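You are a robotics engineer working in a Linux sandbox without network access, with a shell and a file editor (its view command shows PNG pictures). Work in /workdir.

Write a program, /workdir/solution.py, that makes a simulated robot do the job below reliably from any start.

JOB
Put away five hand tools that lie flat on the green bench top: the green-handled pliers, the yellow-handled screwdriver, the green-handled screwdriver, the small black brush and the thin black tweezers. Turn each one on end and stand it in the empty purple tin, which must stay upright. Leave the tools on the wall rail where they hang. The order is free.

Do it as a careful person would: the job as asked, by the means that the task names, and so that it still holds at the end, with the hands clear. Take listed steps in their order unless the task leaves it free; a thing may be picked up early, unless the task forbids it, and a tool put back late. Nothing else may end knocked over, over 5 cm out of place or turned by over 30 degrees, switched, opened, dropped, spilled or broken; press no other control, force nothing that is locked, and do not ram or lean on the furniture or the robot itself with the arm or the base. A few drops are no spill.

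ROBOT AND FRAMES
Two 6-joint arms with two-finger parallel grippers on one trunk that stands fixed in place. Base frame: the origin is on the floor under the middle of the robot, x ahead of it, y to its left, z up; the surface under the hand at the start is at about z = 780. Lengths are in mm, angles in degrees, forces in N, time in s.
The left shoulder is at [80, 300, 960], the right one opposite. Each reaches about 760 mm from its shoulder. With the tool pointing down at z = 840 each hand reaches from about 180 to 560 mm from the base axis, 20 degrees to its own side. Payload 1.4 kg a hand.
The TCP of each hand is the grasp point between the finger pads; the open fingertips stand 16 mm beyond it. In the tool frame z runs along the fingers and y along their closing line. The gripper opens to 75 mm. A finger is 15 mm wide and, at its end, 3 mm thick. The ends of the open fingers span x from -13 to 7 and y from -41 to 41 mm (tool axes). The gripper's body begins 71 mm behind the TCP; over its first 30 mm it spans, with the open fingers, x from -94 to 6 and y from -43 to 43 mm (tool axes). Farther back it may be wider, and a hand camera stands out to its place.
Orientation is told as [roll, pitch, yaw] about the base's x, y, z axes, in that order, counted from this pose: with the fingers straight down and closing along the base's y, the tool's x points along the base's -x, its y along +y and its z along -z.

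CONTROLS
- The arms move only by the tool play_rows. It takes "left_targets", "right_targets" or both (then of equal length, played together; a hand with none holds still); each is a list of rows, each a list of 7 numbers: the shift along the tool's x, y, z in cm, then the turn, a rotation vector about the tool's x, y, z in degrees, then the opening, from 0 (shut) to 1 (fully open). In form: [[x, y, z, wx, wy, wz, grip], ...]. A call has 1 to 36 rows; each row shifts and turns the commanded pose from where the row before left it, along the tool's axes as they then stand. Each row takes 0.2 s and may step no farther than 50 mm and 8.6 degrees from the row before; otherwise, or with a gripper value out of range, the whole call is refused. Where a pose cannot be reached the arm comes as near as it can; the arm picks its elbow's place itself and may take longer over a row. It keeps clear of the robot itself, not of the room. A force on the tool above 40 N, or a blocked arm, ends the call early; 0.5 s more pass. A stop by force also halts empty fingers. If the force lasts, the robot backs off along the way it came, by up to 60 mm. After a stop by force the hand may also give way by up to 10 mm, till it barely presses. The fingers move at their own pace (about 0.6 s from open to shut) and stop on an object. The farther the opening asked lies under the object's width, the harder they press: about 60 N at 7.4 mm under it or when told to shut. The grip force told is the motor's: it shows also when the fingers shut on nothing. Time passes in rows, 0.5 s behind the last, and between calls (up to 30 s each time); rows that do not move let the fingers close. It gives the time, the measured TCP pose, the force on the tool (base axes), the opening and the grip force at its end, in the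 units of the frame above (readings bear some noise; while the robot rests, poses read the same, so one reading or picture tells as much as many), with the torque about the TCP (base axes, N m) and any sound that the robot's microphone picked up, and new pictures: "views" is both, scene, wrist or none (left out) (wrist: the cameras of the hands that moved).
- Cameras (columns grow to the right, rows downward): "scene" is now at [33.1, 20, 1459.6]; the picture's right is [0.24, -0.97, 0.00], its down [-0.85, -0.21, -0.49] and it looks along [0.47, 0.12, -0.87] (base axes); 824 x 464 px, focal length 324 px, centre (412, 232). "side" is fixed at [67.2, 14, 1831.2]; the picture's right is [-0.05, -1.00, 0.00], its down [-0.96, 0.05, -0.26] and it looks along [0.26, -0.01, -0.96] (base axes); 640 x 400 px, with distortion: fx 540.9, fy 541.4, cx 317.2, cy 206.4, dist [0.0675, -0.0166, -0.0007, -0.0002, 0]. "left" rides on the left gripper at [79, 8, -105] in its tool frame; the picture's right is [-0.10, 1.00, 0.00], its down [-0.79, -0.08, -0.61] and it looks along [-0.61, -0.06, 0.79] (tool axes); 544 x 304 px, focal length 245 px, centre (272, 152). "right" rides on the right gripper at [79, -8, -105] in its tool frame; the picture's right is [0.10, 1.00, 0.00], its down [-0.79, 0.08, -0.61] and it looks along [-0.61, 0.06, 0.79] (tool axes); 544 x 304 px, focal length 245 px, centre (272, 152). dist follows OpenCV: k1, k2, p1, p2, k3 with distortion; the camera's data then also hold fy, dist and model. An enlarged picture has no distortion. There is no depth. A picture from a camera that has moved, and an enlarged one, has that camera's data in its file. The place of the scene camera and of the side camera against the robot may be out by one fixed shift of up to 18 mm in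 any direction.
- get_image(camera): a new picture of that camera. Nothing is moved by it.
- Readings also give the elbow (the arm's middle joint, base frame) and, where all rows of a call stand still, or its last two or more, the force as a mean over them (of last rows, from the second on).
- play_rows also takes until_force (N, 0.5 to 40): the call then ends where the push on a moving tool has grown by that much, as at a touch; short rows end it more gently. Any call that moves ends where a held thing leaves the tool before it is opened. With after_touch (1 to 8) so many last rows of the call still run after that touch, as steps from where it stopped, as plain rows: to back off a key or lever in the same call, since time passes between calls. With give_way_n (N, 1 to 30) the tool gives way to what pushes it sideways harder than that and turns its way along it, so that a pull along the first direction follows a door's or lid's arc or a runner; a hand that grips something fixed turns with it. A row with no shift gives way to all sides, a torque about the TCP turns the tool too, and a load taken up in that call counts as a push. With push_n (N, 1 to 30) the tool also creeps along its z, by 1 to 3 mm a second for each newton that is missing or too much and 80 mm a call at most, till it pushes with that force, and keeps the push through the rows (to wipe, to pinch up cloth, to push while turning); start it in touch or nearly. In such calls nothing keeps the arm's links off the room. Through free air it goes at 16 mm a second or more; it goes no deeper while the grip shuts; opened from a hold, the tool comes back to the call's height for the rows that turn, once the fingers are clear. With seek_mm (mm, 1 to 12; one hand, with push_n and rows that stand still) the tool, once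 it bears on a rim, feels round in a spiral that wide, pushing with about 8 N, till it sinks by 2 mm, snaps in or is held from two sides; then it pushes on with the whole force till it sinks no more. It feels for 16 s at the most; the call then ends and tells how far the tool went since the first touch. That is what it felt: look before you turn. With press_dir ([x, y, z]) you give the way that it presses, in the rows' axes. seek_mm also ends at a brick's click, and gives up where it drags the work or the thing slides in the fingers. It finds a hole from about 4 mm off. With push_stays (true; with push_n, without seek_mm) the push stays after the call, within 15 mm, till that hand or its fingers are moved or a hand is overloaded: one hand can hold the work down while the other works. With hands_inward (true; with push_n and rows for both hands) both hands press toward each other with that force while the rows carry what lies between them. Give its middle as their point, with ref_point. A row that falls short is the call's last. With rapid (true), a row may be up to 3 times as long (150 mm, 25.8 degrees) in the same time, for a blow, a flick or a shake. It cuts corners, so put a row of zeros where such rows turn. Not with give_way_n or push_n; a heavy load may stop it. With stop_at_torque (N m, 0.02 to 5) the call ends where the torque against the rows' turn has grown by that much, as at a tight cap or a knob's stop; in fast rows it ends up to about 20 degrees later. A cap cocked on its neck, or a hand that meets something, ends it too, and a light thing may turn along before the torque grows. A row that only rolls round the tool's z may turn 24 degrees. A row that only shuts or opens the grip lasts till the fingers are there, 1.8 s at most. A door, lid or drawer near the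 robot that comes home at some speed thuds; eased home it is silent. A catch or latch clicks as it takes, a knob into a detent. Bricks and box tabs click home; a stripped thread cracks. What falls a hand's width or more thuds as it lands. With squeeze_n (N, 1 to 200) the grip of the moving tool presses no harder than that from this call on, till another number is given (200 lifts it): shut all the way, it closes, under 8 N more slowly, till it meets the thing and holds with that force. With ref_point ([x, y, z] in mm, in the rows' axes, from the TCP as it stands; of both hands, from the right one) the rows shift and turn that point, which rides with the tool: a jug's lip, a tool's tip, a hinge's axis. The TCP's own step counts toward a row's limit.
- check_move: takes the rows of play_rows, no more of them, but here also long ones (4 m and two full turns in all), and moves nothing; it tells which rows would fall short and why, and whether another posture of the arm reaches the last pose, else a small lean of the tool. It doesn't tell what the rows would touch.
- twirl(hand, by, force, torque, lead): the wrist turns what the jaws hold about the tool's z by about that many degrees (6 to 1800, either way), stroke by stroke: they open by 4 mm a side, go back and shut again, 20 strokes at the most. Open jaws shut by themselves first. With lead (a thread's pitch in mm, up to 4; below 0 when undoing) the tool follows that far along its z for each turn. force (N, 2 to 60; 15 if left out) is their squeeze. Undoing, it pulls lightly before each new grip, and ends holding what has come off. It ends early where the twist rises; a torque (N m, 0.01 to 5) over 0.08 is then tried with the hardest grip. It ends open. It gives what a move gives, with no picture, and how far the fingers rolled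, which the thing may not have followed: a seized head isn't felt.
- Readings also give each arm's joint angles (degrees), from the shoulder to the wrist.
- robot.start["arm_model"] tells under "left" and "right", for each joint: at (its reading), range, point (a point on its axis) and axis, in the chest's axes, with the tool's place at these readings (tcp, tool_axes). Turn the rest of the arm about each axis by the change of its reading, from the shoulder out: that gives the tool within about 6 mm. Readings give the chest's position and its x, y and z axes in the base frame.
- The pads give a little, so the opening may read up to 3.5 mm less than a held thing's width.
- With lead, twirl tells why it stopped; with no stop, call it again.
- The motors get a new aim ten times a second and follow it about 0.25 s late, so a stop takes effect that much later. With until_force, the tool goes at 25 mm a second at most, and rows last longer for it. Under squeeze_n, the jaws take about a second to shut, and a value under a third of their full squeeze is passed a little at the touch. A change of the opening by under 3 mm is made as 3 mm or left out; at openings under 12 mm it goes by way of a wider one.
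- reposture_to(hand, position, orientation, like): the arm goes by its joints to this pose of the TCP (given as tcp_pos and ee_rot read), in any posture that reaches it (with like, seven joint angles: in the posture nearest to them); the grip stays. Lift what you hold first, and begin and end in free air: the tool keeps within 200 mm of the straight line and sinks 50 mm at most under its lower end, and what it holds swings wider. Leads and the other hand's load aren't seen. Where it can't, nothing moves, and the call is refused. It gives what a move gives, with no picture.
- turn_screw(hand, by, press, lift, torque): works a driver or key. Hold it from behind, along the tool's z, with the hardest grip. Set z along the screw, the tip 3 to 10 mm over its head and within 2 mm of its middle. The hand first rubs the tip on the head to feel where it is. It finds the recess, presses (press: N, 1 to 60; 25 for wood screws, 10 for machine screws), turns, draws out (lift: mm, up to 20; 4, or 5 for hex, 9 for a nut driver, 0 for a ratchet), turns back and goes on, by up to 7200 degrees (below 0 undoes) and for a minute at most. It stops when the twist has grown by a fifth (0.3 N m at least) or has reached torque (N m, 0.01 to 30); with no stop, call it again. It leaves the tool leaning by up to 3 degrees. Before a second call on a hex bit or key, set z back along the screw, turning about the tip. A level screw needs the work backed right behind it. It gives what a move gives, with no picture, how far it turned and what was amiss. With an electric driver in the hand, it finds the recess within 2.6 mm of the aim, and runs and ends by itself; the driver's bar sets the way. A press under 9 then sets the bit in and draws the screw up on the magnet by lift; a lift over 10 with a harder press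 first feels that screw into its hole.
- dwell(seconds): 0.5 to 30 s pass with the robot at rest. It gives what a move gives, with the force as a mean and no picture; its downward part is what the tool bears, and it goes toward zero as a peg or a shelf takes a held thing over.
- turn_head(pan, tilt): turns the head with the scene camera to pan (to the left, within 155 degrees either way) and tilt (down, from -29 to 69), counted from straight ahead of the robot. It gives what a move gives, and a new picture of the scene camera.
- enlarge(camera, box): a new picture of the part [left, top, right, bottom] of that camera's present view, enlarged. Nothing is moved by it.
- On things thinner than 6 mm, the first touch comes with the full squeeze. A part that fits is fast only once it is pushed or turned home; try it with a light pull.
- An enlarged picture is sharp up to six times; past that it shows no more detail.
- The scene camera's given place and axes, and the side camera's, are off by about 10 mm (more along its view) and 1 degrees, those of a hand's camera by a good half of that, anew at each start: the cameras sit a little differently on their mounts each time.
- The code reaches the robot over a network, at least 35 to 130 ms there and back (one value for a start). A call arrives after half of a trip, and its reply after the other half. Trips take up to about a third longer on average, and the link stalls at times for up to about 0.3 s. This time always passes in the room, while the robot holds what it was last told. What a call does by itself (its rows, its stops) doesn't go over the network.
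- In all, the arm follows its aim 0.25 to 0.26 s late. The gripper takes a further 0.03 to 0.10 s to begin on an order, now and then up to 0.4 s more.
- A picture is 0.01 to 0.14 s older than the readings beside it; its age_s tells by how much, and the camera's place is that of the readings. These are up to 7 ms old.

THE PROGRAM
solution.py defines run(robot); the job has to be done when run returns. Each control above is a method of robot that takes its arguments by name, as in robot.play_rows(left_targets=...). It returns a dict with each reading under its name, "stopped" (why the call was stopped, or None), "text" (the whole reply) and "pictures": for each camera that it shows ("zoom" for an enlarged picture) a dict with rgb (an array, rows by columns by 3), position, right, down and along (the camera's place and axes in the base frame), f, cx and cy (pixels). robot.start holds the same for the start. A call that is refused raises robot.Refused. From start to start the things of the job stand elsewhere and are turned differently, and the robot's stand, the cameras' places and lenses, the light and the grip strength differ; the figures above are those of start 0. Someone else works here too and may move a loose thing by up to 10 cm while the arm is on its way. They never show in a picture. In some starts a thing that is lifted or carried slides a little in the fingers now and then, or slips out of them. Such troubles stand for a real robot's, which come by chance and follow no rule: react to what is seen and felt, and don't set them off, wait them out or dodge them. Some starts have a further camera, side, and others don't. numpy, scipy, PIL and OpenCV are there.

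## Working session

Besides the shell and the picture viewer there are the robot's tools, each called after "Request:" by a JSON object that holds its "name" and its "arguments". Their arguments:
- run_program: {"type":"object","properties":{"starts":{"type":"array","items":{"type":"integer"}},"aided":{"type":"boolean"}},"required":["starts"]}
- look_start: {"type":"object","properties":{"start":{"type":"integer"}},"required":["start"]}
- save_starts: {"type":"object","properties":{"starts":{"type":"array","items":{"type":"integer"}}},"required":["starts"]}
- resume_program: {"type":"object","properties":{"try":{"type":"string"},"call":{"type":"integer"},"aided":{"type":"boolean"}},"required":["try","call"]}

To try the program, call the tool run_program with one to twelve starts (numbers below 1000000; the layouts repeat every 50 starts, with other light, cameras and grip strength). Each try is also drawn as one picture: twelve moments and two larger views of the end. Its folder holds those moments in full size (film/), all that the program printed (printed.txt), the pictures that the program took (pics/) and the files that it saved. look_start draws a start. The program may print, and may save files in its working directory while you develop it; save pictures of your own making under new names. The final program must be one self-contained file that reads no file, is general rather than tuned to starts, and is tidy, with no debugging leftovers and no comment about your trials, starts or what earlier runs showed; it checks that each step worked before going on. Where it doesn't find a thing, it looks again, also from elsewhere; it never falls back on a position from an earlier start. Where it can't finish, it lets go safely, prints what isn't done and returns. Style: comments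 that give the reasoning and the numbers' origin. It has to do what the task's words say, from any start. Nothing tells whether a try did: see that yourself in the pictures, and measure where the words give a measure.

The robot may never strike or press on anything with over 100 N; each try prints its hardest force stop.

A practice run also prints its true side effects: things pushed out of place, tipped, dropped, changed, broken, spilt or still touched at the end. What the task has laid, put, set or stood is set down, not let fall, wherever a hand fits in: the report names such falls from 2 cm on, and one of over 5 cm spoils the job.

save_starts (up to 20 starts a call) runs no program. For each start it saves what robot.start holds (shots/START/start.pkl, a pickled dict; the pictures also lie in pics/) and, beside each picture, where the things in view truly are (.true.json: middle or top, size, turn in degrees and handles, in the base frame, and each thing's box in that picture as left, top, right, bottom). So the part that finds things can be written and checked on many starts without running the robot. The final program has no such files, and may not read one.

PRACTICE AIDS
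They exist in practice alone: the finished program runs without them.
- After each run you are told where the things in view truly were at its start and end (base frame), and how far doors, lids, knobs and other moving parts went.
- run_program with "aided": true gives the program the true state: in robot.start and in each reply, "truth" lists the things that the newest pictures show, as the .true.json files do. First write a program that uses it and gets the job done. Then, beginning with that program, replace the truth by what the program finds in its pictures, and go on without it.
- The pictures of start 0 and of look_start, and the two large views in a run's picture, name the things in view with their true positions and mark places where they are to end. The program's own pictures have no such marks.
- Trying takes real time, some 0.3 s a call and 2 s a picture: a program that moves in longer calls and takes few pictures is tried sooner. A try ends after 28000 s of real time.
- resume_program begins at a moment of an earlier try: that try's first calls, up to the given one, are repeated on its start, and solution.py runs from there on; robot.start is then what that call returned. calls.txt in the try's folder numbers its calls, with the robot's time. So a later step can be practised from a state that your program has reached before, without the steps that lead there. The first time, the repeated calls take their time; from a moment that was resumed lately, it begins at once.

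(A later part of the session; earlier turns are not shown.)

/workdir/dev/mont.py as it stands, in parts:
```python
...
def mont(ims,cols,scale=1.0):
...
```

```bash
cd /workdir; cat dev/debug.py build.sh; ls runs/007_start7; cat runs/007_start7/log.txt
```

```text
# ======== development hooks (never in the final program)
import time as _time, os as _os, sys as _sys, threading as _th, traceback as _tb, pickle as _pk
np.set_printoptions(suppress=True, precision=1, linewidth=200)
class _Proxy:
    def __init__(s, r): s.r, s.start, s.Refused, s.t, s.n, s.truth = r, r.start, r.Refused, 0, 0, {}
    def __getattr__(s, name):
        def call(**kw):
            rep = getattr(s.r, name)(**kw); s.n += 1; s.t = rep.get('time_s', s.t)
            if rep.get('stopped'): _log('  STOP', rep['stopped'][:150])
            if 'truth' in rep: s.truth = rep['truth']
            return rep
        return call
_P = None; _LOG = open('log.txt', 'w'); _N = [0]; _BRIEF = []
def _log(*a):
    print('%5.0f c%d' % (_P.t, _P.n), *a, file=_LOG, flush=True)
def _wrap(cls, name, before=None, after=None):
    f = getattr(cls, name) if not isinstance(cls, dict) else cls[name]
    def g(*a, **k):
        if before: before(*a, **k)
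        try: r = f(*a, **k)
        except Trouble as e:
            if not getattr(e, 'told', 0): e.told = 1; _log('  TROUBLE in', name, e); _BRIEF.append('T:' + str(e)[:60])
            raise
        if after: after(r, *a, **k)
        return r
    if isinstance(cls, dict): cls[name] = g
    else: setattr(cls, name, g)
def _save(tag, view, solids=(), more=()):
    im = view.rgb[..., ::-1].copy(); im[~view.open] = im[~view.open] // 2 + np.array([60, 0, 0], np.uint8)
    for group, col in ((more, (255, 255, 0)), (solids, (0, 0, 255))):
        for c in group: cv2.polylines(im, [cv2.convexHull(np.rint(view.project(c)).astype(np.int32))], True, col)
    _N[0] += 1; cv2.imwrite('d%02d_%s.jpg' % (_N[0], tag), im)
def _g(g): return None if g is None else (g.tool.name[:8], g.side, g.along, g.sense, g.tilt, g.roll)
_LAST = {}
def _settled(r, tool, view, place, reach=4.0):
    if view.shape[0] < 400 and reach != 4.0:
        _log('  sight', r[0], 'moved', r[0] - place, 'like %.2f' % r[1]); _save('sight_' + tool.name[:5], view, tool.solids(tool.lying(*r[0])))
_wrap(globals(), 'settle_tool', after=_settled)
_wrap(globals(), 'search_tool', after=lambda r, t, v: _log('  search', t.name[:8], r[0], '%.2f' % r[1]))
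_wrap(globals(), 'search_tin', after=lambda r, v: (_log('  tin', r), _save('tin', v, [] if r is None else [circle(r, 38, RIM)])))
_wrap(Calibration, 'learn', after=lambda r, c, side, q, v, rough: r or _log('  no match', side))
_wrap(Planner, 'fetch', after=lambda r, *a: _log('  fetch %.1f' % r[0], _g(r[1]), r[2]))
_wrap(Job, 'survey', after=lambda r, j: _log('survey', j.calibration.x[:6], 'cpu %.0f' % _time.process_time()))
_wrap(Job, 'put_away', before=lambda j, t: _log('PUT', t.name, t.place))
_wrap(Job, 'take', before=lambda j, g: (_log(' take', _g(g)), _BRIEF.append(g.tool.name[:3] + g.side[0].upper())), after=lambda r, j, g: _log('  lifted, width', j.arms[g.side].width))
_wrap(Job, 'touch_down', after=lambda r, j, a, h: _log('  down: miss', a.pose[:3, 3] - h[:3, 3], a.readings[a.side + '_force']))
_wrap(Job, 'lay_down', before=lambda j, g, p: (_log(' lay', p), _BRIEF.append('lay')))
_wrap(Job, 'stand', after=lambda r, j, g: (_log(' stood'), _BRIEF.append('ok')))
_wrap(Job, 'look_past', after=lambda r, *a: _LAST.update(view=r))
_wrap(Outline, 'tally', after=lambda r, o, p: (_log('  tally', np.array(r)), _save('hand_' + o.tool.name[:5], o.view, o.tool.solids(p), o.tool.solids(_LAST['nominal']))))
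def _exam(r, j, a, g):
    d = np.linalg.inv(_LAST['nominal']) @ a.pose @ g.held
    if {'green', 'yellow'} & set(g.tool.colours): _save('wrist', _LAST['wrist'], g.tool.solids(a.pose @ g.held))
    _log('  examined: foot moved', carry(a.pose, g.foot) - _LAST['foot'], 'turn', rotation_vector(d[:3, :3]), 'foot', carry(a.pose, g.foot), 'q', a.q)
_wrap(Job, 'examine', before=lambda j, a, g: _LAST.update(nominal=a.pose @ g.held, foot=carry(a.pose, g.foot)), after=_exam)
_wrap(Job, 'lower', after=lambda r, j, a, g, az, lane: _log('  lowered: left %.1f' % r, 'az %.0f' % az, lane, 'foot', carry(a.pose, g.foot) - (*j.tin, BENCH), a.readings[a.side + '_force']))
_wrap(Arm, 'picture', after=lambda r, a: _LAST.update(wrist=r))
_lower = Job.lower
def _mouth(r, a, pose, within=2.0):
    if 'lowering' in _LAST:
        j, g = _LAST.pop('lowering'); v = j.look_past(a, tin_solid(j.tin, 20, 100))
        _save('mouth', v, g.tool.solids(a.pose @ g.held), [circle(j.tin, 38, RIM)])
_wrap(Job, 'lower', before=lambda j, a, g, az, lane: _LAST.update(lowering=(j, g)) if MOUTH else None)
_wrap(Arm, 'settle', after=_mouth)
MOUTH = True
_run = run
def run(robot):
    global _P
    _P = _Proxy(robot); main = _th.get_ident()
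    def kill():
        print('WATCHDOG'); _tb.print_stack(_sys._current_frames()[main], file=_sys.stdout); _sys.stdout.flush(); _os._exit(1)
    t = _th.Timer(WATCHDOG, kill); t.daemon = True; t.start()
    try: _run(_P)
    finally: print(' '.join(_BRIEF), '| t %.0f calls %d cpu %.0f' % (_P.t, _P.n, _time.process_time()))
WATCHDOG = 2400
#!/bin/sh
# ./build.sh        -> solution.py with development hooks ; ./build.sh final -> without
cd /workdir; if [ "$1" = final ]; then cat src/p*.py > solution.py; else cat src/p*.py dev/debug.py $1 > solution.py; fi
python3 -m py_compile solution.py && python3 -m pyflakes solution.py 2>/dev/null; wc -l solution.py
calls.txt
d01_tin.jpg
d02_sight_plier.jpg
d03_sight_plier.jpg
d04_hand_plier.jpg
d05_wrist.jpg
d06_tin.jpg
d07_tin.jpg
d08_mouth.jpg
d09_mouth.jpg
d10_tin.jpg
d11_sight_tweez.jpg
d12_sight_tweez.jpg
d13_tin.jpg
d14_sight_tweez.jpg
d15_sight_tweez.jpg
d16_tin.jpg
d17_sight_tweez.jpg
d18_sight_tweez.jpg
d19_hand_tweez.jpg
d20_tin.jpg
d21_tin.jpg
d22_mouth.jpg
d23_mouth.jpg
d24_mouth.jpg
d25_mouth.jpg
d26_tin.jpg
d27_sight_tweez.jpg
d28_sight_tweez.jpg
d29_hand_tweez.jpg
d30_tin.jpg
d31_tin.jpg
d32_mouth.jpg
d33_tin.jpg
d34_sight_brush.jpg
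d35_sight_brush.jpg
d36_tin.jpg
d37_sight_brush.jpg
d38_sight_brush.jpg
d39_tin.jpg
d40_sight_brush.jpg
d41_sight_brush.jpg
d42_tin.jpg
d43_sight_brush.jpg
d44_sight_brush.jpg
d45_hand_brush.jpg
d46_tin.jpg
d47_tin.jpg
d48_mouth.jpg
d49_tin.jpg
d50_sight_green.jpg
d51_sight_green.jpg
d52_hand_green.jpg
d53_wrist.jpg
d54_tin.jpg
d55_tin.jpg
d56_mouth.jpg
d57_mouth.jpg
d58_mouth.jpg
d59_mouth.jpg
d60_tin.jpg
d61_sight_green.jpg
d62_sight_green.jpg
d63_hand_green.jpg
d64_wrist.jpg
d65_tin.jpg
d66_tin.jpg
d67_mouth.jpg
d68_tin.jpg
d69_sight_yello.jpg
d70_sight_yello.jpg
d71_tin.jpg
d72_sight_yello.jpg
d73_sight_yello.jpg
d74_tin.jpg
d75_sight_yello.jpg
d76_sight_yello.jpg
d77_tin.jpg
d78_sight_green.jpg
d79_tin.jpg
d80_sight_green.jpg
d81_tin.jpg
d82_sight_yello.jpg
d83_sight_yello.jpg
d84_tin.jpg
film
film.png
log.txt
pics
printed.txt
solution.py
   76 c35   no match right
   76 c36 survey [ -5.1  -3.8 -16.1  -0.6  -0.3   0. ] cpu 7
   76 c36   tin [559.6  39.5]
   76 c36   search pliers [ 467.2 -234.2  270.9] 0.94
   76 c36   search green-ha [ 417.8 -254.4  270.2] 0.94
   76 c36   search yellow-h [437.5 -72.8 270. ] 0.91
   76 c36   search brush [341.8 -58.5  40. ] 0.85
   76 c36   search tweezers [649.2 264.8 107.4] 0.96
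   76 c36 PUT pliers [ 467.2 -234.2  270.9]
   76 c36  take ('pliers', 'right', 28, 1, 10, 0)
   95 c39   sight [ 468.7 -232.4  270.6] moved [ 1.5  1.9 -0.4] like 0.97
   98 c42   sight [ 469.1 -232.   269.4] moved [ 0.4  0.4 -1.1] like 0.94
  102 c46   STOP stopped in row 2 (right hand): the force on the tool changed by as much as was asked; the commanded pose now lies on the row's line, as far along as t
  105 c47   down: miss [-0.3 -0.6  1.9] [3.5, 2.4, 6.0]
  109 c50   lifted, width 16.4
  114 c53   tally [1321.4  223.3]
  114 c53   examined: foot moved [ 7.7 -4.4 -1.2] turn [-0.6 -1.3  3.2] foot [ 523.  -128.7  833.8] q [ 10.5  20.7 107.4  -7.8  50.7 -14.4]
  114 c54   tin [559.5  40.2]
  117 c56   tin [559.4  40.2]
  122 c60   STOP stopped in row 3 (right hand): the force on the tool changed by as much as was asked; the commanded pose now lies on the row's line, as far along as t
  123 c61   STOP stopped in row 1 (right hand): the force on the tool changed by as much as was asked; the commanded pose now lies on the row's line, as far along as t
  123 c61   lowered: left 112.0 az 54 [-6  0] foot [ -8.7  -4.8 113.2] [-4.1, -0.9, -2.4]
  137 c71   lowered: left 0.1 az 54 [-2.   5.7] foot [-6.5  0.9 11. ] [-4.6, -2.5, 2.0]
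  142 c74  stood
  148 c78   tin [559.   40.6]
  148 c78   search pliers [ 435.6 -253.8   79. ] 0.37
  148 c78 PUT tweezers [648.7 265.7 107.1]
  148 c78   fetch 6.5 ('tweezers', 'left', 13, -1, 0, -20) (390, 60, 30)
  148 c78  take ('tweezers', 'left', 13, 1, 0, -30)
  158 c81   sight [656.3 264.9 106.9] moved [ 7.7 -0.8 -0.1] like 0.94
  161 c84   sight [656.5 265.  107.2] moved [0.2 0.1 0.2] like 0.90
  165 c88   STOP stopped in row 2 (left hand): the force on the tool changed by as much as was asked; the commanded pose now lies on the row's line, as far along as th
  166 c89   STOP stopped in row 2 (left hand): the force on the tool changed by as much as was asked; the commanded pose now lies on the row's line, as far along as th
  166 c89   TROUBLE in touch_down the fingers did not reach the bench: stopped in row 2 (left hand): the force on the tool changed by as much as was asked; the commanded pose now lies on the row's line, as far along as the tool got
  172 c91   TROUBLE in put_away the left arm did not get there: out of reach
  172 c92   tin [563.9  36.9]
  172 c92   search pliers [ 406.9 -255.6  103. ] 0.37
  172 c92 PUT tweezers [655.2 263.5 108. ]
  172 c92   fetch 15.5 ('tweezers', 'left', 13, -1, 0, -30) (390, 60, 60)
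  172 c92  take ('tweezers', 'left', 13, -1, 0, -30)
  179 c95   sight [655.7 265.8 105.4] moved [ 0.6  2.3 -2.5] like 0.92
  182 c98   sight [652.4 262.8 107.3] moved [-3.4 -3.   1.8] like 0.62
  187 c102   down: miss [-0.3  0.5 -2.4] [-3.1, 0.9, 1.4]
  192 c105   lifted, width 1.0
  192 c105  lay (390, 60, 60)
  201 c108   down: miss [ 3.1 -6.5  3.5] [-1.5, 1.9, 5.6]
  213 c114   tin [563.8  38. ]
  213 c114   search pliers [ 436.8 -253.8   78.5] 0.36
  213 c114 PUT tweezers [395.4  51.1  61.8]
  213 c114  take ('tweezers', 'left', 107, -1, 20, -10)
  221 c117   sight [395.9  52.   62. ] moved [0.5 0.9 0.2] like 0.90
  224 c120   sight [395.9  52.   62.9] moved [0.  0.  0.9] like 0.86
  227 c122   down: miss [-1.3  0.8  0.9] [-0.7, 1.3, 4.8]
  231 c125   lifted, width 7.0
  238 c127   tally [616.4 120.5]
  238 c127   examined: foot moved [ 8.  -6.9 -1.3] turn [-0.3 -4.  -0.2] foot [565.5 150.7 833.7] q [  8.8  26.1  94.2   7.1  57.  -25.8]
  238 c128   tin [564.   38.1]
  243 c130   tin [563.9  38.1]
  247 c135   STOP stopped in row 2 (left hand): the force on the tool changed by as much as was asked; the commanded pose now lies on the row's line, as far along as th
  248 c136   STOP stopped in row 2 (left hand): the force on the tool changed by as much as was asked; the commanded pose now lies on the row's line, as far along as th
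  248 c136   lowered: left 113.2 az -47 [-18   0] foot [ -8.1   9.4 120. ] [-0.9, 0.9, -1.0]
  255 c143   STOP stopped in row 2 (left hand): the force on the tool changed by as much as was asked; the commanded pose now lies on the row's line, as far along as th
  256 c144   STOP stopped in row 1 (left hand): the force on the tool changed by as much as was asked; the commanded pose now lies on the row's line, as far along as th
  256 c144   lowered: left 108.0 az -47 [-14.   14.1] foot [  1.3  10.3 128.3] [0.3, 0.3, -0.8]
  262 c151   STOP stopped in row 2 (left hand): the force on the tool changed by as much as was asked; the commanded pose now lies on the row's line, as far along as th
  263 c152   STOP stopped in row 2 (left hand): the force on the tool changed by as much as was asked; the commanded pose now lies on the row's line, as far along as th
  263 c152   lowered: left 102.6 az -47 [-14.  -14.1] foot [-12.7   0.8 122.4] [-3.1, 1.0, -1.2]
  267 c157   STOP stopped in row 2 (left hand): the force on the tool changed by as much as was asked; the commanded pose now lies on the row's line, as far along as th
  268 c158   STOP stopped in row 2 (left hand): the force on the tool changed by as much as was asked; the commanded pose now lies on the row's line, as far along as th
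  268 c158   lowered: left 120.7 az -47 [-6  0] foot [ -4.1   4.2 120.7] [-0.8, 0.6, -0.6]
  269 c159   TROUBLE in stand the tweezers does not go down to the tin's floor
  271 c160  lay (390, 60, 60)
  280 c163   down: miss [-0.7  0.1  1.6] [-3.3, 1.2, 5.8]
  291 c169   tin [563.8  38. ]
  291 c169   search pliers [ 436.7 -255.2   78.8] 0.37
  291 c169   search tweezers [390.8  58.1  59.5] 0.77
  291 c169 PUT tweezers [390.8  58.1  59.5]
  291 c169  take ('tweezers', 'left', 107, -1, 10, 0)
  300 c172   sight [391.2  59.   62. ] moved [0.4 0.9 2.5] like 0.77
  303 c175   sight [393.2  62.5  62. ] moved [2.  3.4 0. ] like 0.76
  306 c177   down: miss [ 0.7 -0.2  0.4] [3.3, -1.6, 4.5]
  310 c180   lifted, width 7.0
  317 c182   tally [599.8 113.8]
  317 c182   examined: foot moved [ 8.2 -8.5 -5.3] turn [ 0. -6. -0.] foot [528.  147.9 828. ] q [  7.8  17.3 116.  -16.7  52.7 -19.8]
  317 c183   tin [564.   38.2]
  323 c185   tin [564.   38.2]
  336 c194   lowered: left -1.2 az -47 [-18   0] foot [-11.6  13.3   5.2] [0.1, -0.8, 1.6]
  340 c197  stood
  347 c201   tin [563.8  38.1]
  347 c201   search tweezers [ 731.6 -317.8  177.9] 0.67
  347 c201 PUT brush [344.1 -59.6  40.5]
  347 c201  take ('brush', 'left', 20, 1, 20, 0)
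  356 c204   sight [343.7 -57.4  40.9] moved [-0.4  2.2  0.4] like 0.89
  359 c207   sight [342.2 -59.7  41.2] moved [-1.5 -2.3  0.4] like 0.00
  359 c207   TROUBLE in take the brush is not where it was
  370 c212   tin [563.5  39.5]
  370 c212   search tweezers [ 730.7 -320.9  358.4] 0.67
  370 c212 PUT brush [345.1 -57.5  40.9]
  370 c212  take ('brush', 'left', 108, -1, 0, -10)
  377 c215   sight [345.1 -57.5  41.5] moved [0.  0.  0.7] like 0.89
  380 c218   sight [345.  -56.8  41.1] moved [-0.1  0.7 -0.4] like 0.18
  380 c218   TROUBLE in take the brush is not where it was
  388 c223   tin [563.8  39.9]
  388 c223   search tweezers [ 758.  -320.   358.4] 0.67
  388 c223 PUT brush [343.8 -58.7  40.5]
  388 c223  take ('brush', 'right', 108, -1, 0, -10)
  395 c226   sight [345.7 -58.   41.2] moved [1.9 0.6 0.8] like 0.90
  398 c229   sight [346.4 -56.2  41.4] moved [0.7 1.8 0.2] like 0.36
  398 c229   TROUBLE in take the brush is not where it was
  406 c234   tin [564.2  40.5]
  406 c234   search tweezers [ 731.6 -315.5  178.1] 0.66
  406 c234 PUT brush [345.6 -57.5  40.3]
  406 c234  take ('brush', 'left', 20, 1, 10, 0)
  415 c237   sight [345.3 -57.2  40.9] moved [-0.2  0.3  0.7] like 0.87
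  418 c240   sight [342.4 -59.2  41.3] moved [-2.9 -2.1  0.4] like 0.92
  422 c244   STOP stopped in row 2 (left hand): the force on the tool changed by as much as was asked; the commanded pose now lies on the row's line, as far along as th
  424 c245   STOP stopped in row 5 (left hand): the force on the tool changed by as much as was asked; the commanded pose now lies on the row's line, as far along as th
  424 c245   down: miss [-0.2  2.3  2.9] [0.2, 0.5, 0.4]
  428 c248   lifted, width 10.8
  435 c250   tally [1060.7  470. ]
  435 c250   examined: foot moved [  7.8  -2.3 -10.1] turn [ 0.3  2.3 -1.6] foot [565.1 157.1 825.4] q [  7.9  23.3 103.4 -10.   53.3 -20.8]
  435 c251   tin [564.4  40.9]
  440 c253   tin [564.4  40.9]
  453 c263   STOP stopped in row 2 (left hand): the force on the tool changed by as much as was asked; the commanded pose now lies on the row's line, as far along as th
  453 c263   lowered: left 8.7 az -47 [-20   0] foot [-5.2 11.2  8.7] [1.0, -0.6, -0.4]
  458 c266  stood
  465 c270   tin [564.1  41. ]
  465 c270   search brush [560.1 337.3 346.8] 0.10
  465 c270 PUT green-handled screwdriver [ 421.6 -253.4  270.4]
  465 c270  take ('green-ha', 'right', 24, 1, 10, 0)
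  473 c273   sight [ 421.9 -253.8  270.7] moved [ 0.4 -0.4  0.3] like 0.92
  476 c276   sight [ 423.4 -253.8  270.4] moved [ 1.5  0.  -0.3] like 0.87
  479 c278   down: miss [0.7 0.8 2.5] [0.4, 1.4, 4.8]
  483 c281   lifted, width 16.4
  488 c284   tally [416.6 378.6]
  488 c284   examined: foot moved [2.3 3.  1.1] turn [-0.   0.4  0.1] foot [481.2 -75.9 836. ] q [ 19.3  14.7 112.4 -10.4  58.5  -8.6]
  488 c285   tin [564.5  41.5]
  492 c287   tin [564.5  41.4]
  498 c293   STOP stopped in row 2 (right hand): the force on the tool changed by as much as was asked; the commanded pose now lies on the row's line, as far along as t
  499 c294   STOP stopped in row 2 (right hand): the force on the tool changed by as much as was asked; the commanded pose now lies on the row's line, as far along as t
  499 c294   lowered: left 105.6 az 54 [-22   8] foot [-17.4 -10.5 105.6] [-3.4, -2.5, -1.2]
  506 c301   STOP stopped in row 2 (right hand): the force on the tool changed by as much as was asked; the commanded pose now lies on the row's line, as far along as t
  507 c302   STOP stopped in row 1 (right hand): the force on the tool changed by as much as was asked; the commanded pose now lies on the row's line, as far along as t
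  507 c302   lowered: left 123.0 az 54 [-18.  21.] foot [-16.4  -1.7 123. ] [6.5, 2.5, 1.8]
  513 c309   STOP stopped in row 2 (right hand): the force on the tool changed by as much as was asked; the commanded pose now lies on the row's line, as far along as t
  514 c310   STOP stopped in row 2 (right hand): the force on the tool changed by as much as was asked; the commanded pose now lies on the row's line, as far along as t
  514 c310   lowered: left 110.9 az 54 [-18.  -5.] foot [ -5.9 -12.8 110.9] [4.5, 1.9, 0.9]
  519 c316   STOP stopped in row 2 (right hand): the force on the tool changed by as much as was asked; the commanded pose now lies on the row's line, as far along as t
  520 c317   STOP stopped in row 2 (right hand): the force on the tool changed by as much as was asked; the commanded pose now lies on the row's line, as far along as t
  520 c317   lowered: left 112.8 az 54 [-10   8] foot [-14.6  -6.7 112.8] [-4.4, -1.6, -2.1]
  521 c318   TROUBLE in stand the green-handled screwdriver does not go down to the tin's floor
  522 c319  lay (420, -240, 270)
  531 c322   down: miss [ 2.4 -0.1  2.4] [1.8, 1.4, 4.7]
  541 c328   tin [564.4  41.4]
  541 c328   search brush [602.7 335.7 538.3] 0.20
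  541 c328 PUT green-handled screwdriver [ 421.  -239.5  269.1]
  541 c328   fetch 2.9 ('green-ha', 'right', 78, -1, 0, 0) (390, 60, 60)
  541 c328  take ('green-ha', 'right', 24, 1, 0, -10)
  551 c331   sight [ 421.8 -238.   270.6] moved [0.8 1.5 1.5] like 0.81
  555 c334   sight [ 422.1 -237.6  269.9] moved [ 0.4  0.4 -0.7] like 0.73
  559 c338   down: miss [-2.5 -0.9  0.9] [-4.3, -2.5, 2.9]
  563 c341   lifted, width 16.1
  568 c344   tally [426.2 320.3]
  568 c344   examined: foot moved [ 5.4  6.5 -5.2] turn [-0.   3.1  0.2] foot [438.3 -74.3 824.2] q [ 20.1   7.4 133.  -34.3  56.9  -2.8]
  568 c345   tin [564.6  41.6]
  573 c347   tin [564.6  41.8]
  586 c356   lowered: left 0.3 az 54 [-22   8] foot [-18.  -13.5   0.3] [-0.6, 0.5, 1.5]
  591 c359  stood
  598 c363   tin [564.4  41.6]
  598 c363   search green-ha [ 408.  -317.2  359.8] 0.47
  598 c363 PUT yellow-handled screwdriver [441.8 -72.5 270. ]
  598 c363  take ('yellow-h', 'right', 24, 1, 10, 10)
  606 c366   sight [441.4 -72.1 270. ] moved [-0.4  0.4  0. ] like 0.90
  609 c369   sight [442.3 -72.9 269.8] moved [ 0.9 -0.8 -0.2] like 0.84
  613 c373   STOP stopped in row 2 (right hand): the force on the tool changed by as much as was asked; the commanded pose now lies on the row's line, as far along as t
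  614 c374   STOP stopped in row 2 (right hand): the force on the tool changed by as much as was asked; the commanded pose now lies on the row's line, as far along as t
  614 c374   TROUBLE in touch_down the fingers did not reach the bench: stopped in row 2 (right hand): the force on the tool changed by as much as was asked; the commanded pose now lies on the row's line, as far along as the tool got
  624 c379   tin [564.8  41. ]
  624 c379   search green-ha [ 377.8 -319.   180.4] 0.47
  624 c379 PUT yellow-handled screwdriver [441.1 -72.9 270.8]
  624 c379   fetch 1.9 ('yellow-h', 'left', 78, -1, -20, 0) (450, -60, 30)
  624 c379  take ('yellow-h', 'left', 78, -1, -20, 0)
  635 c382   sight [440.7 -72.1 269.6] moved [-0.4  0.7 -1.1] like 0.81
  638 c385   sight [442.8 -70.5 270.1] moved [2.1 1.7 0.5] like 0.76
  642 c389   STOP stopped in row 3 (left hand): the force on the tool changed by as much as was asked; the commanded pose now lies on the row's line, as far along as th
  642 c389   down: miss [-6.4  3.5  2.1] [10.3, -8.4, 0.3]
  646 c392   lifted, width 15.7
  646 c392  lay (450, -60, 30)
  658 c396   STOP stopped in row 2 (left hand): the force on the tool changed by as much as was asked; the commanded pose now lies on the row's line, as far along as th
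  659 c397   STOP stopped in row 2 (left hand): the force on the tool changed by as much as was asked; the commanded pose now lies on the row's line, as far along as th
  659 c397   down: miss [-3.3  1.4  2.6] [2.6, -3.2, 0.8]
  670 c403   tin [564.6  41.1]
  670 c403   search green-ha [ 389.  -318.   180.9] 0.45
  670 c403 PUT yellow-handled screwdriver [450.9 -57.5  30.7]
  670 c403  take ('yellow-h', 'left', 24, 1, 20, 0)
  679 c406   sight [449.8 -58.6  30.4] moved [-1.1 -1.1 -0.3] like 0.90
  683 c409   sight [449.2 -58.3  30. ] moved [-0.6  0.3 -0.4] like 0.86
  685 c411   STOP stopped in row 4 (left hand): the force on the tool changed by as much as was asked; the commanded pose now lies on the row's line, as far along as th
  686 c412   STOP stopped in row 1 (left hand): the force on the tool changed by as much as was asked; the commanded pose now lies on the row's line, as far along as th
  686 c412   TROUBLE in touch_down the fingers did not reach the bench: stopped in row 1 (left hand): the force on the tool changed by as much as was asked; the commanded pose now lies on the row's line, as far along as the tool got
  697 c417   tin [564.8  41.5]
  697 c417   search green-ha [ 281.  -319.2    0.6] 0.96
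  697 c417   search brush [601.4 332.7 534.1] 0.19
  697 c417 PUT green-handled screwdriver [ 281.  -319.2    0.6]
  697 c417   fetch 3.0 ('green-ha', 'right', 78, -1, 0, 0) (390, 60, 60)
  697 c417  take ('green-ha', 'right', 78, -1, 0, 0)
  707 c420   no match right
  707 c420   sight [ 206.9 -337.2    6. ] moved [-74.1 -18.    5.4] like 0.00
  707 c420   TROUBLE in take the green-handled screwdriver is not where it was
  713 c424   tin [564.8  41.5]
  713 c424   search brush [601.5 330.  533.1] 0.19
  713 c424 PUT green-handled screwdriver [ 281.  -319.2    0.6]
  713 c424   fetch 5.8 ('green-ha', 'right', 108, -1, -10, 0) (390, 60, 60)
  713 c424  take ('green-ha', 'right', 108, -1, -10, 0)
  721 c427   sight [ 242.  -323.8   -0.8] moved [-39.   -4.5  -1.4] like 0.00
  721 c427   TROUBLE in take the green-handled screwdriver is not where it was
  728 c432   tin [564.8  40.6]
  728 c432   search brush [555.3 338.4 348.9] 0.11
  728 c432 PUT yellow-handled screwdriver [451.8 -57.9  31.4]
  728 c432   fetch 5.8 ('yellow-h', 'right', 78, -1, -20, 0) (420, 0, 30)
  728 c432  take ('yellow-h', 'left', 24, 1, 20, 0)
  740 c435   sight [449.5 -58.4  30.1] moved [-2.3 -0.5 -1.3] like 0.91
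  744 c438   sight [449.4 -58.9  30.1] moved [-0.1 -0.5  0. ] like 0.88
  748 c442   STOP stopped in row 2 (left hand): the force on the tool changed by as much as was asked; the commanded pose now lies on the row's line, as far along as th
  749 c443   STOP stopped in row 2 (left hand): the force on the tool changed by as much as was asked; the commanded pose now lies on the row's line, as far along as th
  749 c443   TROUBLE in touch_down the fingers did not reach the bench: stopped in row 2 (left hand): the force on the tool changed by as much as was asked; the commanded pose now lies on the row's line, as far along as the tool got
  760 c448   tin [564.5  40.8]
  760 c448   search brush [598.1 329.4 512.6] 0.11
```

View /workdir/runs/007_start7/film.png

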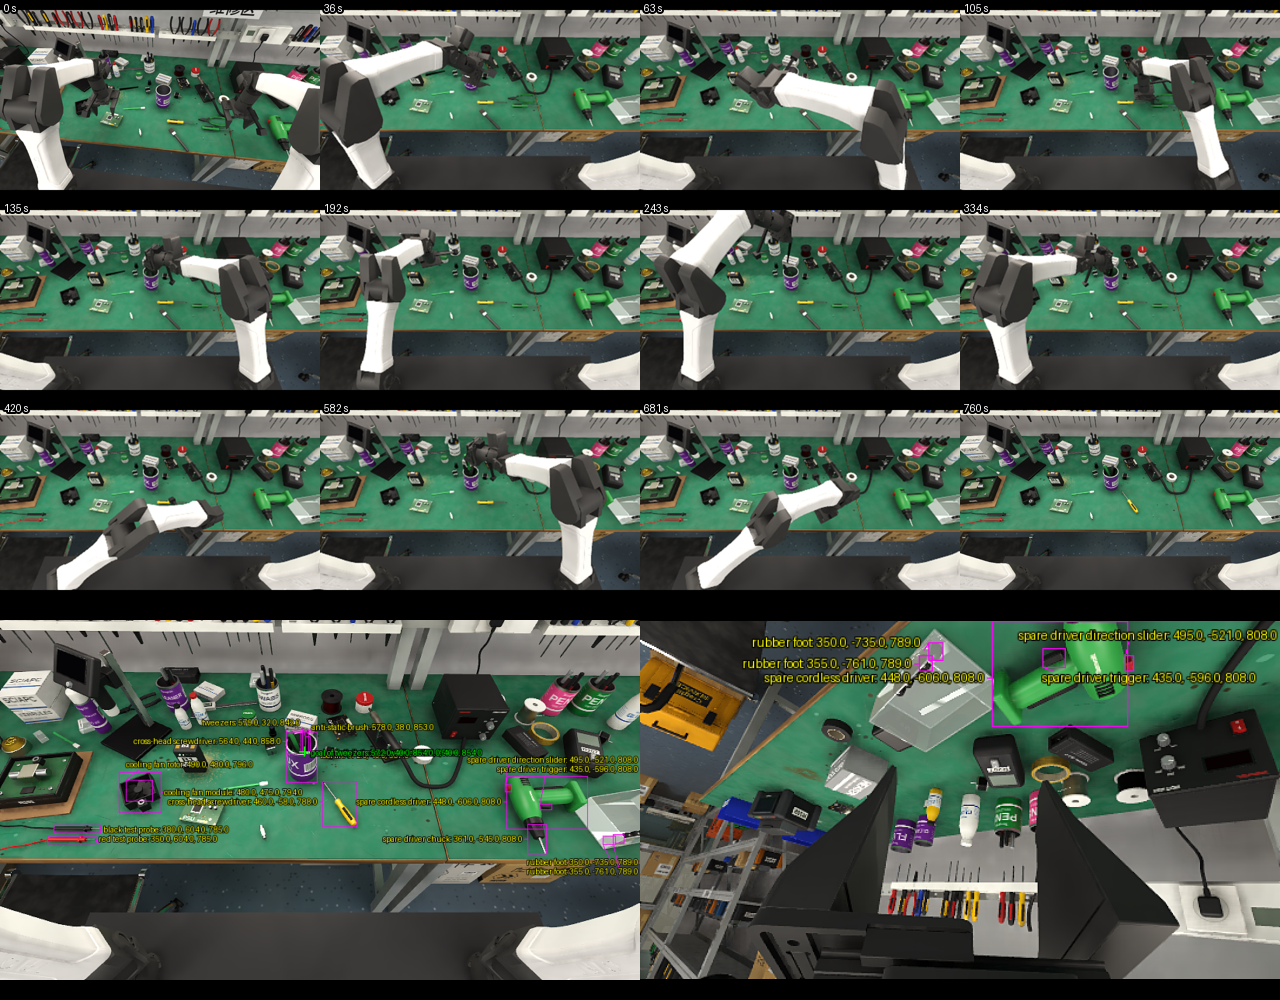

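```bash
cd /workdir; cat runs/007_start7/calls.txt | sed -n '40,62p;84,90p;132,140p' | cut -c1-420; cat dev/mont.py; cut -c1-200 runs/007_start8/log.txt | sed 's/: the force on.*//' 
```

```text
40 96.8 s play_rows
41 98.3 s play_rows
42 98.4 s get_image
43 99.4 s play_rows
44 100.4 s play_rows
45 101.3 s play_rows
46 102.4 s play_rows
47 104.7 s play_rows
48 105.8 s play_rows
49 107.0 s play_rows
50 109.0 s play_rows
51 113.8 s play_rows
52 113.9 s enlarge
53 114.0 s get_image
54 114.2 s enlarge
55 117.4 s play_rows
56 117.5 s enlarge
57 119.3 s play_rows
58 120.3 s play_rows
59 120.4 s enlarge
60 121.7 s play_rows
61 122.7 s play_rows
62 124.0 s play_rows
84 161.3 s get_image
85 162.3 s play_rows
86 163.3 s play_rows
87 164.3 s play_rows
88 165.3 s play_rows
89 166.5 s play_rows
90 168.1 s play_rows
132 245.2 s play_rows
133 246.2 s play_rows
134 246.3 s enlarge
135 247.4 s play_rows
136 248.4 s play_rows
137 249.6 s play_rows
138 250.8 s play_rows
139 251.8 s play_rows
140 252.7 s play_rows
import sys,cv2,numpy as np
def mont(ims,cols,scale=1.0):
    ims=[cv2.resize(i,None,fx=scale,fy=scale,interpolation=cv2.INTER_AREA if scale<1 else cv2.INTER_CUBIC) if scale!=1 else i for i in ims]
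    h=max(i.shape[0] for i in ims);w=max(i.shape[1] for i in ims)
    rows=(len(ims)+cols-1)//cols
    o=np.zeros((rows*h,cols*w,3),np.uint8)
    for k,i in enumerate(ims):
        if i.ndim==2: i=cv2.cvtColor(i,cv2.COLOR_GRAY2BGR)
        o[k//cols*h:k//cols*h+i.shape[0],k%cols*w:k%cols*w+i.shape[1]]=i
    return o
if __name__=='__main__':
    out,cols,scale=sys.argv[1],int(sys.argv[2]),float(sys.argv[3])
    ims=[]
    for f in sys.argv[4:]:
        i=cv2.imread(f); cv2.putText(i,f.split('/')[-1][:-4],(3,14),0,0.5,(0,255,255),1); ims.append(i)
    cv2.imwrite(out,mont(ims,cols,scale))
   76 c35   no match right
   76 c36 survey [ -4.    6.3 -10.3  -0.3   0.7   0. ] cpu 7
   76 c36   tin [582.   43.8]
   76 c36   search pliers [ 427.  -229.   271.2] 0.95
   76 c36   search green-ha [ 377.8 -247.5  270.8] 0.90
   76 c36   search yellow-h [396.2 -68.8 270.3] 0.93
   76 c36   search brush [459.5 -52.1  90.4] 0.88
   76 c36   search tweezers [549.9 272.7   6.5] 0.88
   76 c36 PUT pliers [ 427.  -229.   271.2]
   76 c36  take ('pliers', 'right', 28, 1, 10, 0)
   96 c39   sight [ 428.5 -229.   270.5] moved [ 1.5  0.  -0.8] like 0.97
   98 c42   sight [ 428.3 -229.   269.7] moved [-0.2 -0.  -0.8] like 0.97
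  101 c44   down: miss [ 1.2 -0.3  1.3] [0.0, 1.4, 5.0]
  106 c47   lifted, width 16.7
  110 c50   tally [1277.7  190.8]
  110 c50   examined: foot moved [ 3.2 -0.7 -0.8] turn [-0.1 -0.   0.3] foot [ 499.3 -120.   832.1] q [ 12.7  16.9 113.8  -9.5  54.8 -17.8]
  110 c51   tin [581.8  43.5]
  114 c53   tin [581.8  43.5]
  120 c59   STOP stopped in row 2 (right hand)
  121 c60   STOP stopped in row 1 (right hand)
  121 c60   lowered: left 107.0 az 53 [-6  0] foot [ -6.9  -5.6 114.4] [-3.7, -2.4, -3.5]
  125 c64   STOP stopped in row 4 (right hand)
  132 c68   lowered: left 1.4 az 53 [-2.   5.7] foot [-5.7  3.5 14.3] [0.8, -1.8, 1.8]
  137 c71  stood
  145 c75   tin [581.8  43.5]
  145 c75   search pliers [ 394.1 -247.9   79.8] 0.39
  145 c75 PUT tweezers [549.9 272.4   7.4]
  145 c75   fetch 2.3 ('tweezers', 'left', 107, -1, -20, 10) (360, 120, 60)
  145 c75  take ('tweezers', 'left', 107, -1, -20, 10)
  153 c78   sight [549.8 272.9   4.4] moved [-0.1  0.5 -3. ] like 0.79
  156 c81   sight [549.9 271.6   5.2] moved [ 0.1 -1.3  0.8] like 0.73
  162 c85   down: miss [-1.5  0.2  0.1] [-3.6, 0.2, 4.7]
  166 c88   lifted, width 1.1
  166 c88  lay (360, 120, 60)
  173 c92   down: miss [2.6 0.2 3.3] [-0.3, 0.2, 12.3]
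  186 c98   tin [583.5  42.5]
  186 c98   search pliers [ 394.3 -247.9   79. ] 0.38
  186 c98 PUT tweezers [357.  124.   62.3]
  186 c98  take ('tweezers', 'left', 13, 1, 20, 0)
  194 c101   sight [357.1 126.3  62.9] moved [0.  2.2 0.6] like 0.46
  194 c101   TROUBLE in take the tweezers is not where it was
  203 c105   tin [583.4  42.9]
  203 c105   search pliers [ 394.1 -247.9   78.8] 0.39
  203 c105 PUT tweezers [356.6 125.4  60.8]
  203 c105  take ('tweezers', 'left', 107, -1, 0, 10)
  210 c108   sight [354.5 123.1  61.3] moved [-2.1 -2.3  0.5] like 0.76
  214 c111   sight [355.8 122.4  60.6] moved [ 1.3 -0.7 -0.7] like 0.87
  219 c115   down: miss [-1.8 -0.5  0.5] [0.2, 0.9, 6.8]
  224 c118   lifted, width 1.1
  230 c120   tally [493.1 164.8]
  230 c120   examined: foot moved [8.1 0.2 0.7] turn [ 0.  -3.2 -2. ] foot [544.8 162.4 834.9] q [  4.9  22.3 119.8 -35.5  47.9 -13.1]
  230 c121   tin [583.5  43.1]
  235 c123   tin [583.5  43.1]
  244 c129   lowered: left 2.9 az -46 [-18   0] foot [-11.7  10.9  19. ] [-0.7, 0.4, 2.5]
  249 c132  stood
  256 c136   tin [583.5  43.1]
  256 c136   search tweezers [ 316.5 -317.7   -1.9] 0.61
  256 c136 PUT brush [460.5 -52.1  90.4]
  256 c136  take ('brush', 'right', 20, 1, 10, 0)
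  264 c139   sight [460.8 -50.2  91.9] moved [0.4 1.9 1.5] like 1.00
  267 c142   sight [461.4 -50.9  92. ] moved [ 0.6 -0.7  0.1] like 1.00
  270 c144   down: miss [0.  0.6 1.9] [1.3, -1.3, 5.9]
  274 c147   lifted, width 11.0
  282 c149   tally [939.9 464.2]
  282 c149   examined: foot moved [1.3 2.  0.1] turn [-0.   0.6 -0. ] foot [ 502.5 -114.3  835.4] q [ 12.7  17.3 112.9 -10.   54.3 -17.2]
  282 c150   tin [583.5  43.6]
  285 c152   tin [583.5  43.6]
  289 c156   STOP stopped in row 2 (right hand)
  290 c157   STOP stopped in row 2 (right hand)
  290 c157   lowered: left 120.1 az 53 [-20   0] foot [-10.  -10.7 120.1] [-0.2, -0.6, -2.2]
  294 c161   STOP stopped in row 5 (right hand)
  296 c162   STOP stopped in row 2 (right hand)
  296 c162   lowered: left 95.0 az 53 [-16.   12.3] foot [-14.6  -2.8 106.3] [-2.1, -2.8, -1.6]
  302 c169   STOP stopped in row 2 (right hand)
  303 c170   STOP stopped in row 2 (right hand)
  303 c170   lowered: left 106.2 az 53 [-16.  -12.3] foot [ -0.2 -13.1 117.5] [2.1, 1.5, 0.0]
  309 c177   STOP stopped in row 2 (right hand)
  310 c178   STOP stopped in row 1 (right hand)
  310 c178   lowered: left 113.6 az 53 [-8  0] foot [ -3.   -6.2 113.8] [6.2, 2.6, 2.0]
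  311 c179   TROUBLE in stand the brush does not go down to the tin's floor
  313 c180  lay (450, -60, 90)
  323 c183   down: miss [0.8 1.8 1.5] [-5.2, -1.4, 4.8]
  335 c189   tin [583.5  43.6]
  335 c189   search tweezers [ 316.4 -316.8   -1.6] 0.63
  335 c189 PUT brush [452.  -59.   90.5]
  335 c189  take ('brush', 'right', 108, -1, 10, -10)
  343 c192   sight [452.  -21.5  90.2] moved [ 0.  37.5 -0.3] like 0.90
  343 c192   TROUBLE in take the brush is not where it was
  352 c196   tin [584.6  45.8]
  352 c196   search tweezers [ 318.7 -312.1  363.3] 0.63
  352 c196 PUT brush [450.4   7.2  89.2]
  352 c196  take ('brush', 'left', 108, -1, 20, -10)
  360 c199   sight [450.4   5.7  89.5] moved [-0.  -1.5  0.4] like 0.95
  363 c202   sight [450.    5.7  90. ] moved [-0.4  0.   0.4] like 0.87
  368 c206   down: miss [-2.3  0.6  2.4] [-0.6, 1.5, 6.9]
  373 c209   lifted, width 21.5
  380 c211   tally [883.6 123.1]
  380 c211   examined: foot moved [ 6.2 -7.  -2.4] turn [ 0.  -3.1  0.5] foot [586.3 158.4 829.5] q [  7.5  31.6  86.7  10.3  56.3 -24.7]
  380 c212   tin [584.9  45.5]
  385 c214   tin [585.   45.5]
  390 c219   STOP stopped in row 2 (left hand)
  391 c220   STOP stopped in row 1 (left hand)
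  391 c220   lowered: left 110.3 az -46 [-20   0] foot [-10.7  10.  118.4] [2.9, -0.9, 1.4]
  397 c227   STOP stopped in row 2 (left hand)
  398 c228   STOP stopped in row 1 (left hand)
  398 c228   lowered: left 106.7 az -46 [-16.   12.3] foot [  0.4  12.1 127.8] [5.1, -2.2, 1.3]
  403 c234   STOP stopped in row 2 (left hand)
  404 c235   STOP stopped in row 2 (left hand)
  404 c235   lowered: left 90.2 az -46 [-16.  -12.3] foot [-16.4   2.2 111.3] [3.8, -1.0, 0.1]
  411 c242   STOP stopped in row 2 (left hand)
  412 c243   STOP stopped in row 2 (left hand)
  412 c243   lowered: left 105.6 az -46 [-8  0] foot [ -8.9   4.9 110.2] [-1.7, -0.3, -1.4]
  413 c244   TROUBLE in stand the brush does not go down to the tin's floor
  414 c245  lay (450, 30, 90)
  426 c249   down: miss [ 2.6 -2.1  4.8] [-4.5, 2.4, 9.7]
  437 c255   tin [585.   45.5]
  437 c255   search tweezers [ 318.7 -312.3  363.3] 0.63
  437 c255 PUT brush [454.5  26.2  90.5]
  437 c255  take ('brush', 'left', 20, 1, 0, -10)
  445 c258   sight [454.5  27.7  90.5] moved [-0.   1.5  0. ] like 1.00
  449 c261   sight [454.9  28.7  90.1] moved [ 0.4  0.9 -0.4] like 1.00
  451 c263   STOP stopped in row 4 (left hand)
  452 c264   STOP stopped in row 2 (left hand)
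  452 c264   TROUBLE in touch_down the fingers did not reach the bench: stopped in row 2 (left hand)
  461 c269   tin [584.9  45.8]
  461 c269   search tweezers [ 319.9 -311.7    3.4] 0.62
  461 c269 PUT green-handled screwdriver [ 380.2 -246.7  270.8]
  461 c269  take ('green-ha', 'right', 24, 1, 10, 0)
  469 c272   sight [ 380.3 -250.5  271.1] moved [ 0.  -3.7  0.4] like 0.86
  472 c275   sight [ 381.4 -251.6  271.2] moved [ 1.1 -1.1  0.1] like 0.80
  474 c277   down: miss [0.2 0.  2. ] [0.6, 0.8, 6.4]
  479 c280   lifted, width 16.9
  484 c283   tally [409.5 270.3]
  484 c283   examined: foot moved [ 5.9  2.  -1.8] turn [0. 2. 0.] foot [ 466.5 -114.2  830.7] q [ 17.7   7.3 122.8 -12.9  67.8  -9. ]
  484 c284   tin [584.8  45.6]
  488 c286   tin [584.8  45.6]
  493 c292   STOP stopped in row 2 (right hand)
  494 c293   STOP stopped in row 2 (right hand)
  494 c293   lowered: left 110.5 az 53 [-22   8] foot [-19.7 -12.2 110.5] [-9.5, -5.9, -5.1]
  501 c300   STOP stopped in row 2 (right hand)
  502 c301   STOP stopped in row 1 (right hand)
  502 c301   lowered: left 121.2 az 53 [-18.  21.] foot [-18.3  -2.2 121.2] [5.9, 2.4, 0.7]
  507 c307   STOP stopped in row 1 (right hand)
  508 c308   STOP stopped in row 2 (right hand)
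  508 c308   lowered: left 119.7 az 53 [-18.  -5.] foot [-10.9 -12.9 119.7] [4.4, 2.0, 1.9]
  513 c314   STOP stopped in row 2 (right hand)
  514 c315   STOP stopped in row 2 (right hand)
  514 c315   lowered: left 113.6 az 53 [-10   8] foot [-10.8  -4.9 113.6] [-4.4, -1.4, -2.2]
  516 c316   TROUBLE in stand the green-handled screwdriver does not go down to the tin's floor
  517 c317  lay (390, -240, 270)
  525 c320   down: miss [-0.2 -0.3  2. ] [-3.5, -1.7, 5.9]
  536 c326   tin [584.6  45.6]
  536 c326   search tweezers [ 317.6 -311.7  178.7] 0.60
  536 c326 PUT green-handled screwdriver [ 400.8 -235.8  273.1]
  536 c326   fetch 2.8 ('green-ha', 'right', 78, 1, 0, 0) (330, -210, 240)
  536 c326  take ('green-ha', 'right', 24, 1, 0, -10)
  545 c329   sight [ 401.7 -238.7  273.8] moved [ 0.9 -3.   0.7] like 0.82
  549 c332   sight [ 401.8 -241.   274.5] moved [ 0.1 -2.2  0.8] like 0.76
  551 c334   down: miss [ 2.3 -0.1  0.6] [-1.1, 1.5, 3.4]
  556 c337   lifted, width 15.8
  561 c340   tally [456.  210.2]
  561 c340   examined: foot moved [ 4.9  3.4 -2.1] turn [-0.   2.1  0.6] foot [420.6 -73.7 824.7] q [ 22.1   5.1 136.8 -34.1  60.5  -6.7]
  561 c341   tin [585.1  46.1]
  564 c343   tin [585.1  46.1]
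  571 c349   STOP stopped in row 2 (right hand)
  572 c350   STOP stopped in row 1 (right hand)
  572 c350   lowered: left 86.6 az 53 [-22   8] foot [-18.  -11.1  86.6] [-0.3, -0.5, 0.5]
  587 c360   lowered: left 1.6 az 53 [-18.  21.] foot [-26.6   1.1   1.6] [3.1, 0.8, 0.9]
  592 c363  stood
  599 c367   tin [585.  46.]
  599 c367   search green-ha [ 724. -306.  180.] 0.44
  599 c367 PUT yellow-handled screwdriver [398.2 -67.5 270.8]
  599 c367  take ('yellow-h', 'right', 24, 1, 0, 10)
  606 c370   sight [399.4 -68.6 270.9] moved [ 1.1 -1.1  0.1] like 0.82
  610 c373   sight [398.8 -68.6 270.5] moved [-0.6 -0.  -0.4] like 0.76
  615 c377   down: miss [-1.3  0.6 -0.2] [-2.9, -3.0, 5.2]
  619 c380   lifted, width 16.0
  624 c383   tally [480.4 336.5]
  624 c383   examined: foot moved [ 4.4  3.7 -1.5] turn [-0.   2.1  1.9] foot [ 504.1 -108.8  830.7] q [ 11.9  17.2 120.1 -28.5  50.6  -9.7]
  624 c384   tin [585.4  46.2]
  627 c386   tin [585.5  46.4]
  641 c395   lowered: left 3.2 az 53 [-22  -8] foot [ -5.2 -20.2   3.2] [-0.9, 0.5, 2.8]
  645 c398  stood
  652 c402   tin [585.2  46.2]
  652 c402   search yellow-h [460.  136.5 270. ] 0.04
```

```bash
cd /workdir; r=runs/007_start7; python3 dev/mont.py v/a.png 3 0.9 $r/d34* $r/d35* $r/d38* $r/d41* $r/d44* $r/d15* $(ls runs/007_start8/d*sight_tweez* | head -3) && echo ok
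```

```text
ok
```

View /workdir/v/a.png

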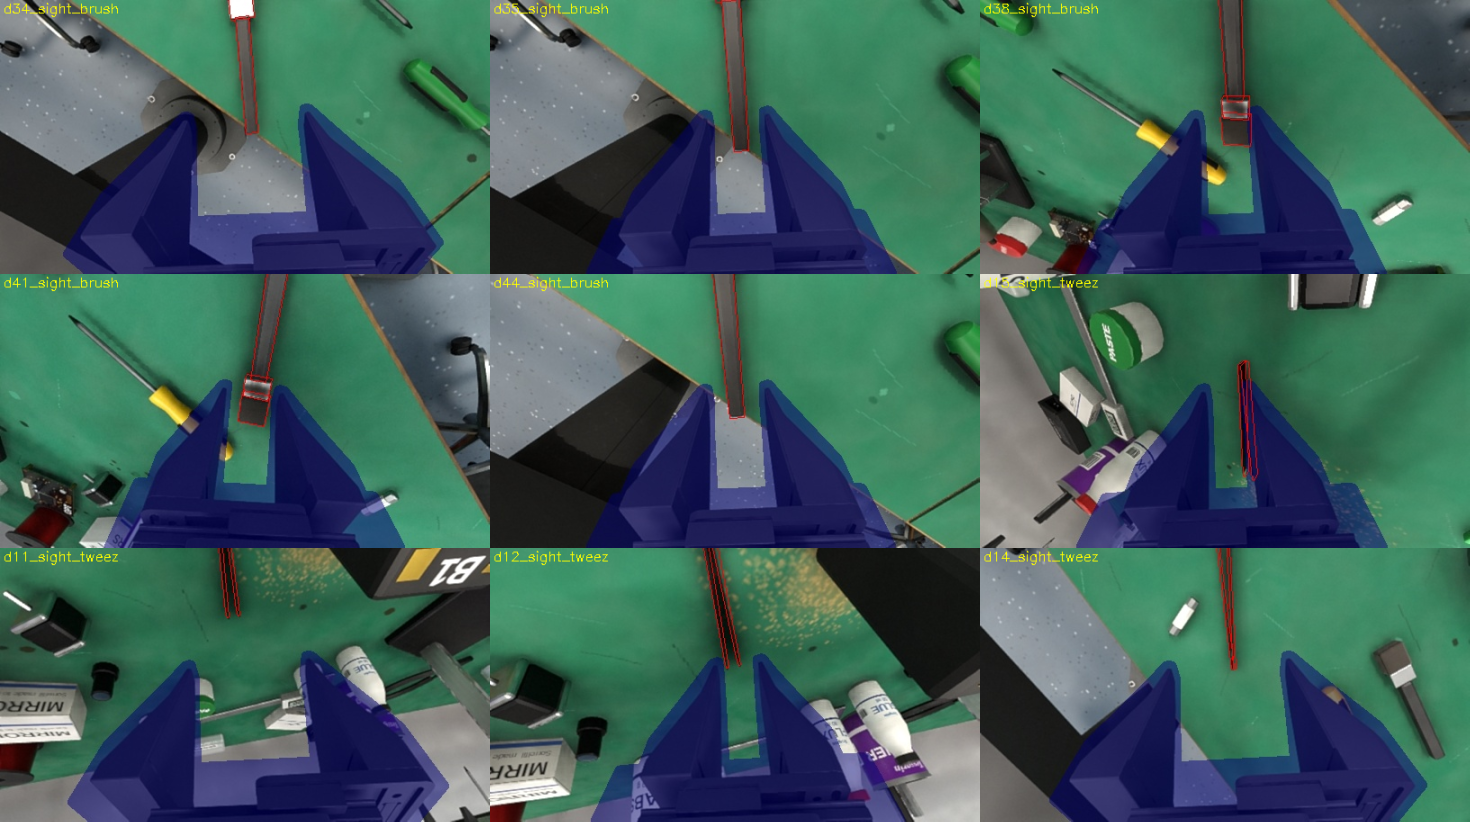

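```bash
cd /workdir; r=runs/007_start7; python3 - <<'E'
import cv2,glob,sys
sys.path.insert(0,'dev')
from mont import mont
fs=sorted(glob.glob('runs/007_start7/d*mouth*'))
fs=[fs[i] for i in (0,2,6,7,8,12)]+[sorted(glob.glob('runs/007_start8/d*mouth*'))[i] for i in (0,2,3,7,11,-1)]
ims=[]
for f in fs:
    i=cv2.imread(f); h,w=i.shape[:2]; print(f,i.shape)
    i=i[:, max(0,w//2-180):w//2+180].copy(); cv2.putText(i,f[9:-4],(3,14),0,0.5,(0,255,255),1); ims.append(i)
cv2.imwrite('v/a.png',mont(ims,4,1.0))
E
```

```text
runs/007_start7/d08_mouth.jpg (464, 824, 3)
runs/007_start7/d22_mouth.jpg (464, 824, 3)
runs/007_start7/d32_mouth.jpg (464, 824, 3)
runs/007_start7/d48_mouth.jpg (464, 824, 3)
runs/007_start7/d56_mouth.jpg (464, 824, 3)
runs/007_start7/d67_mouth.jpg (464, 824, 3)
runs/007_start8/d08_mouth.jpg (464, 824, 3)
runs/007_start8/d21_mouth.jpg (464, 824, 3)
runs/007_start8/d28_mouth.jpg (464, 824, 3)
runs/007_start8/d40_mouth.jpg (464, 824, 3)
runs/007_start8/d54_mouth.jpg (464, 824, 3)
runs/007_start8/d74_mouth.jpg (464, 824, 3)
```

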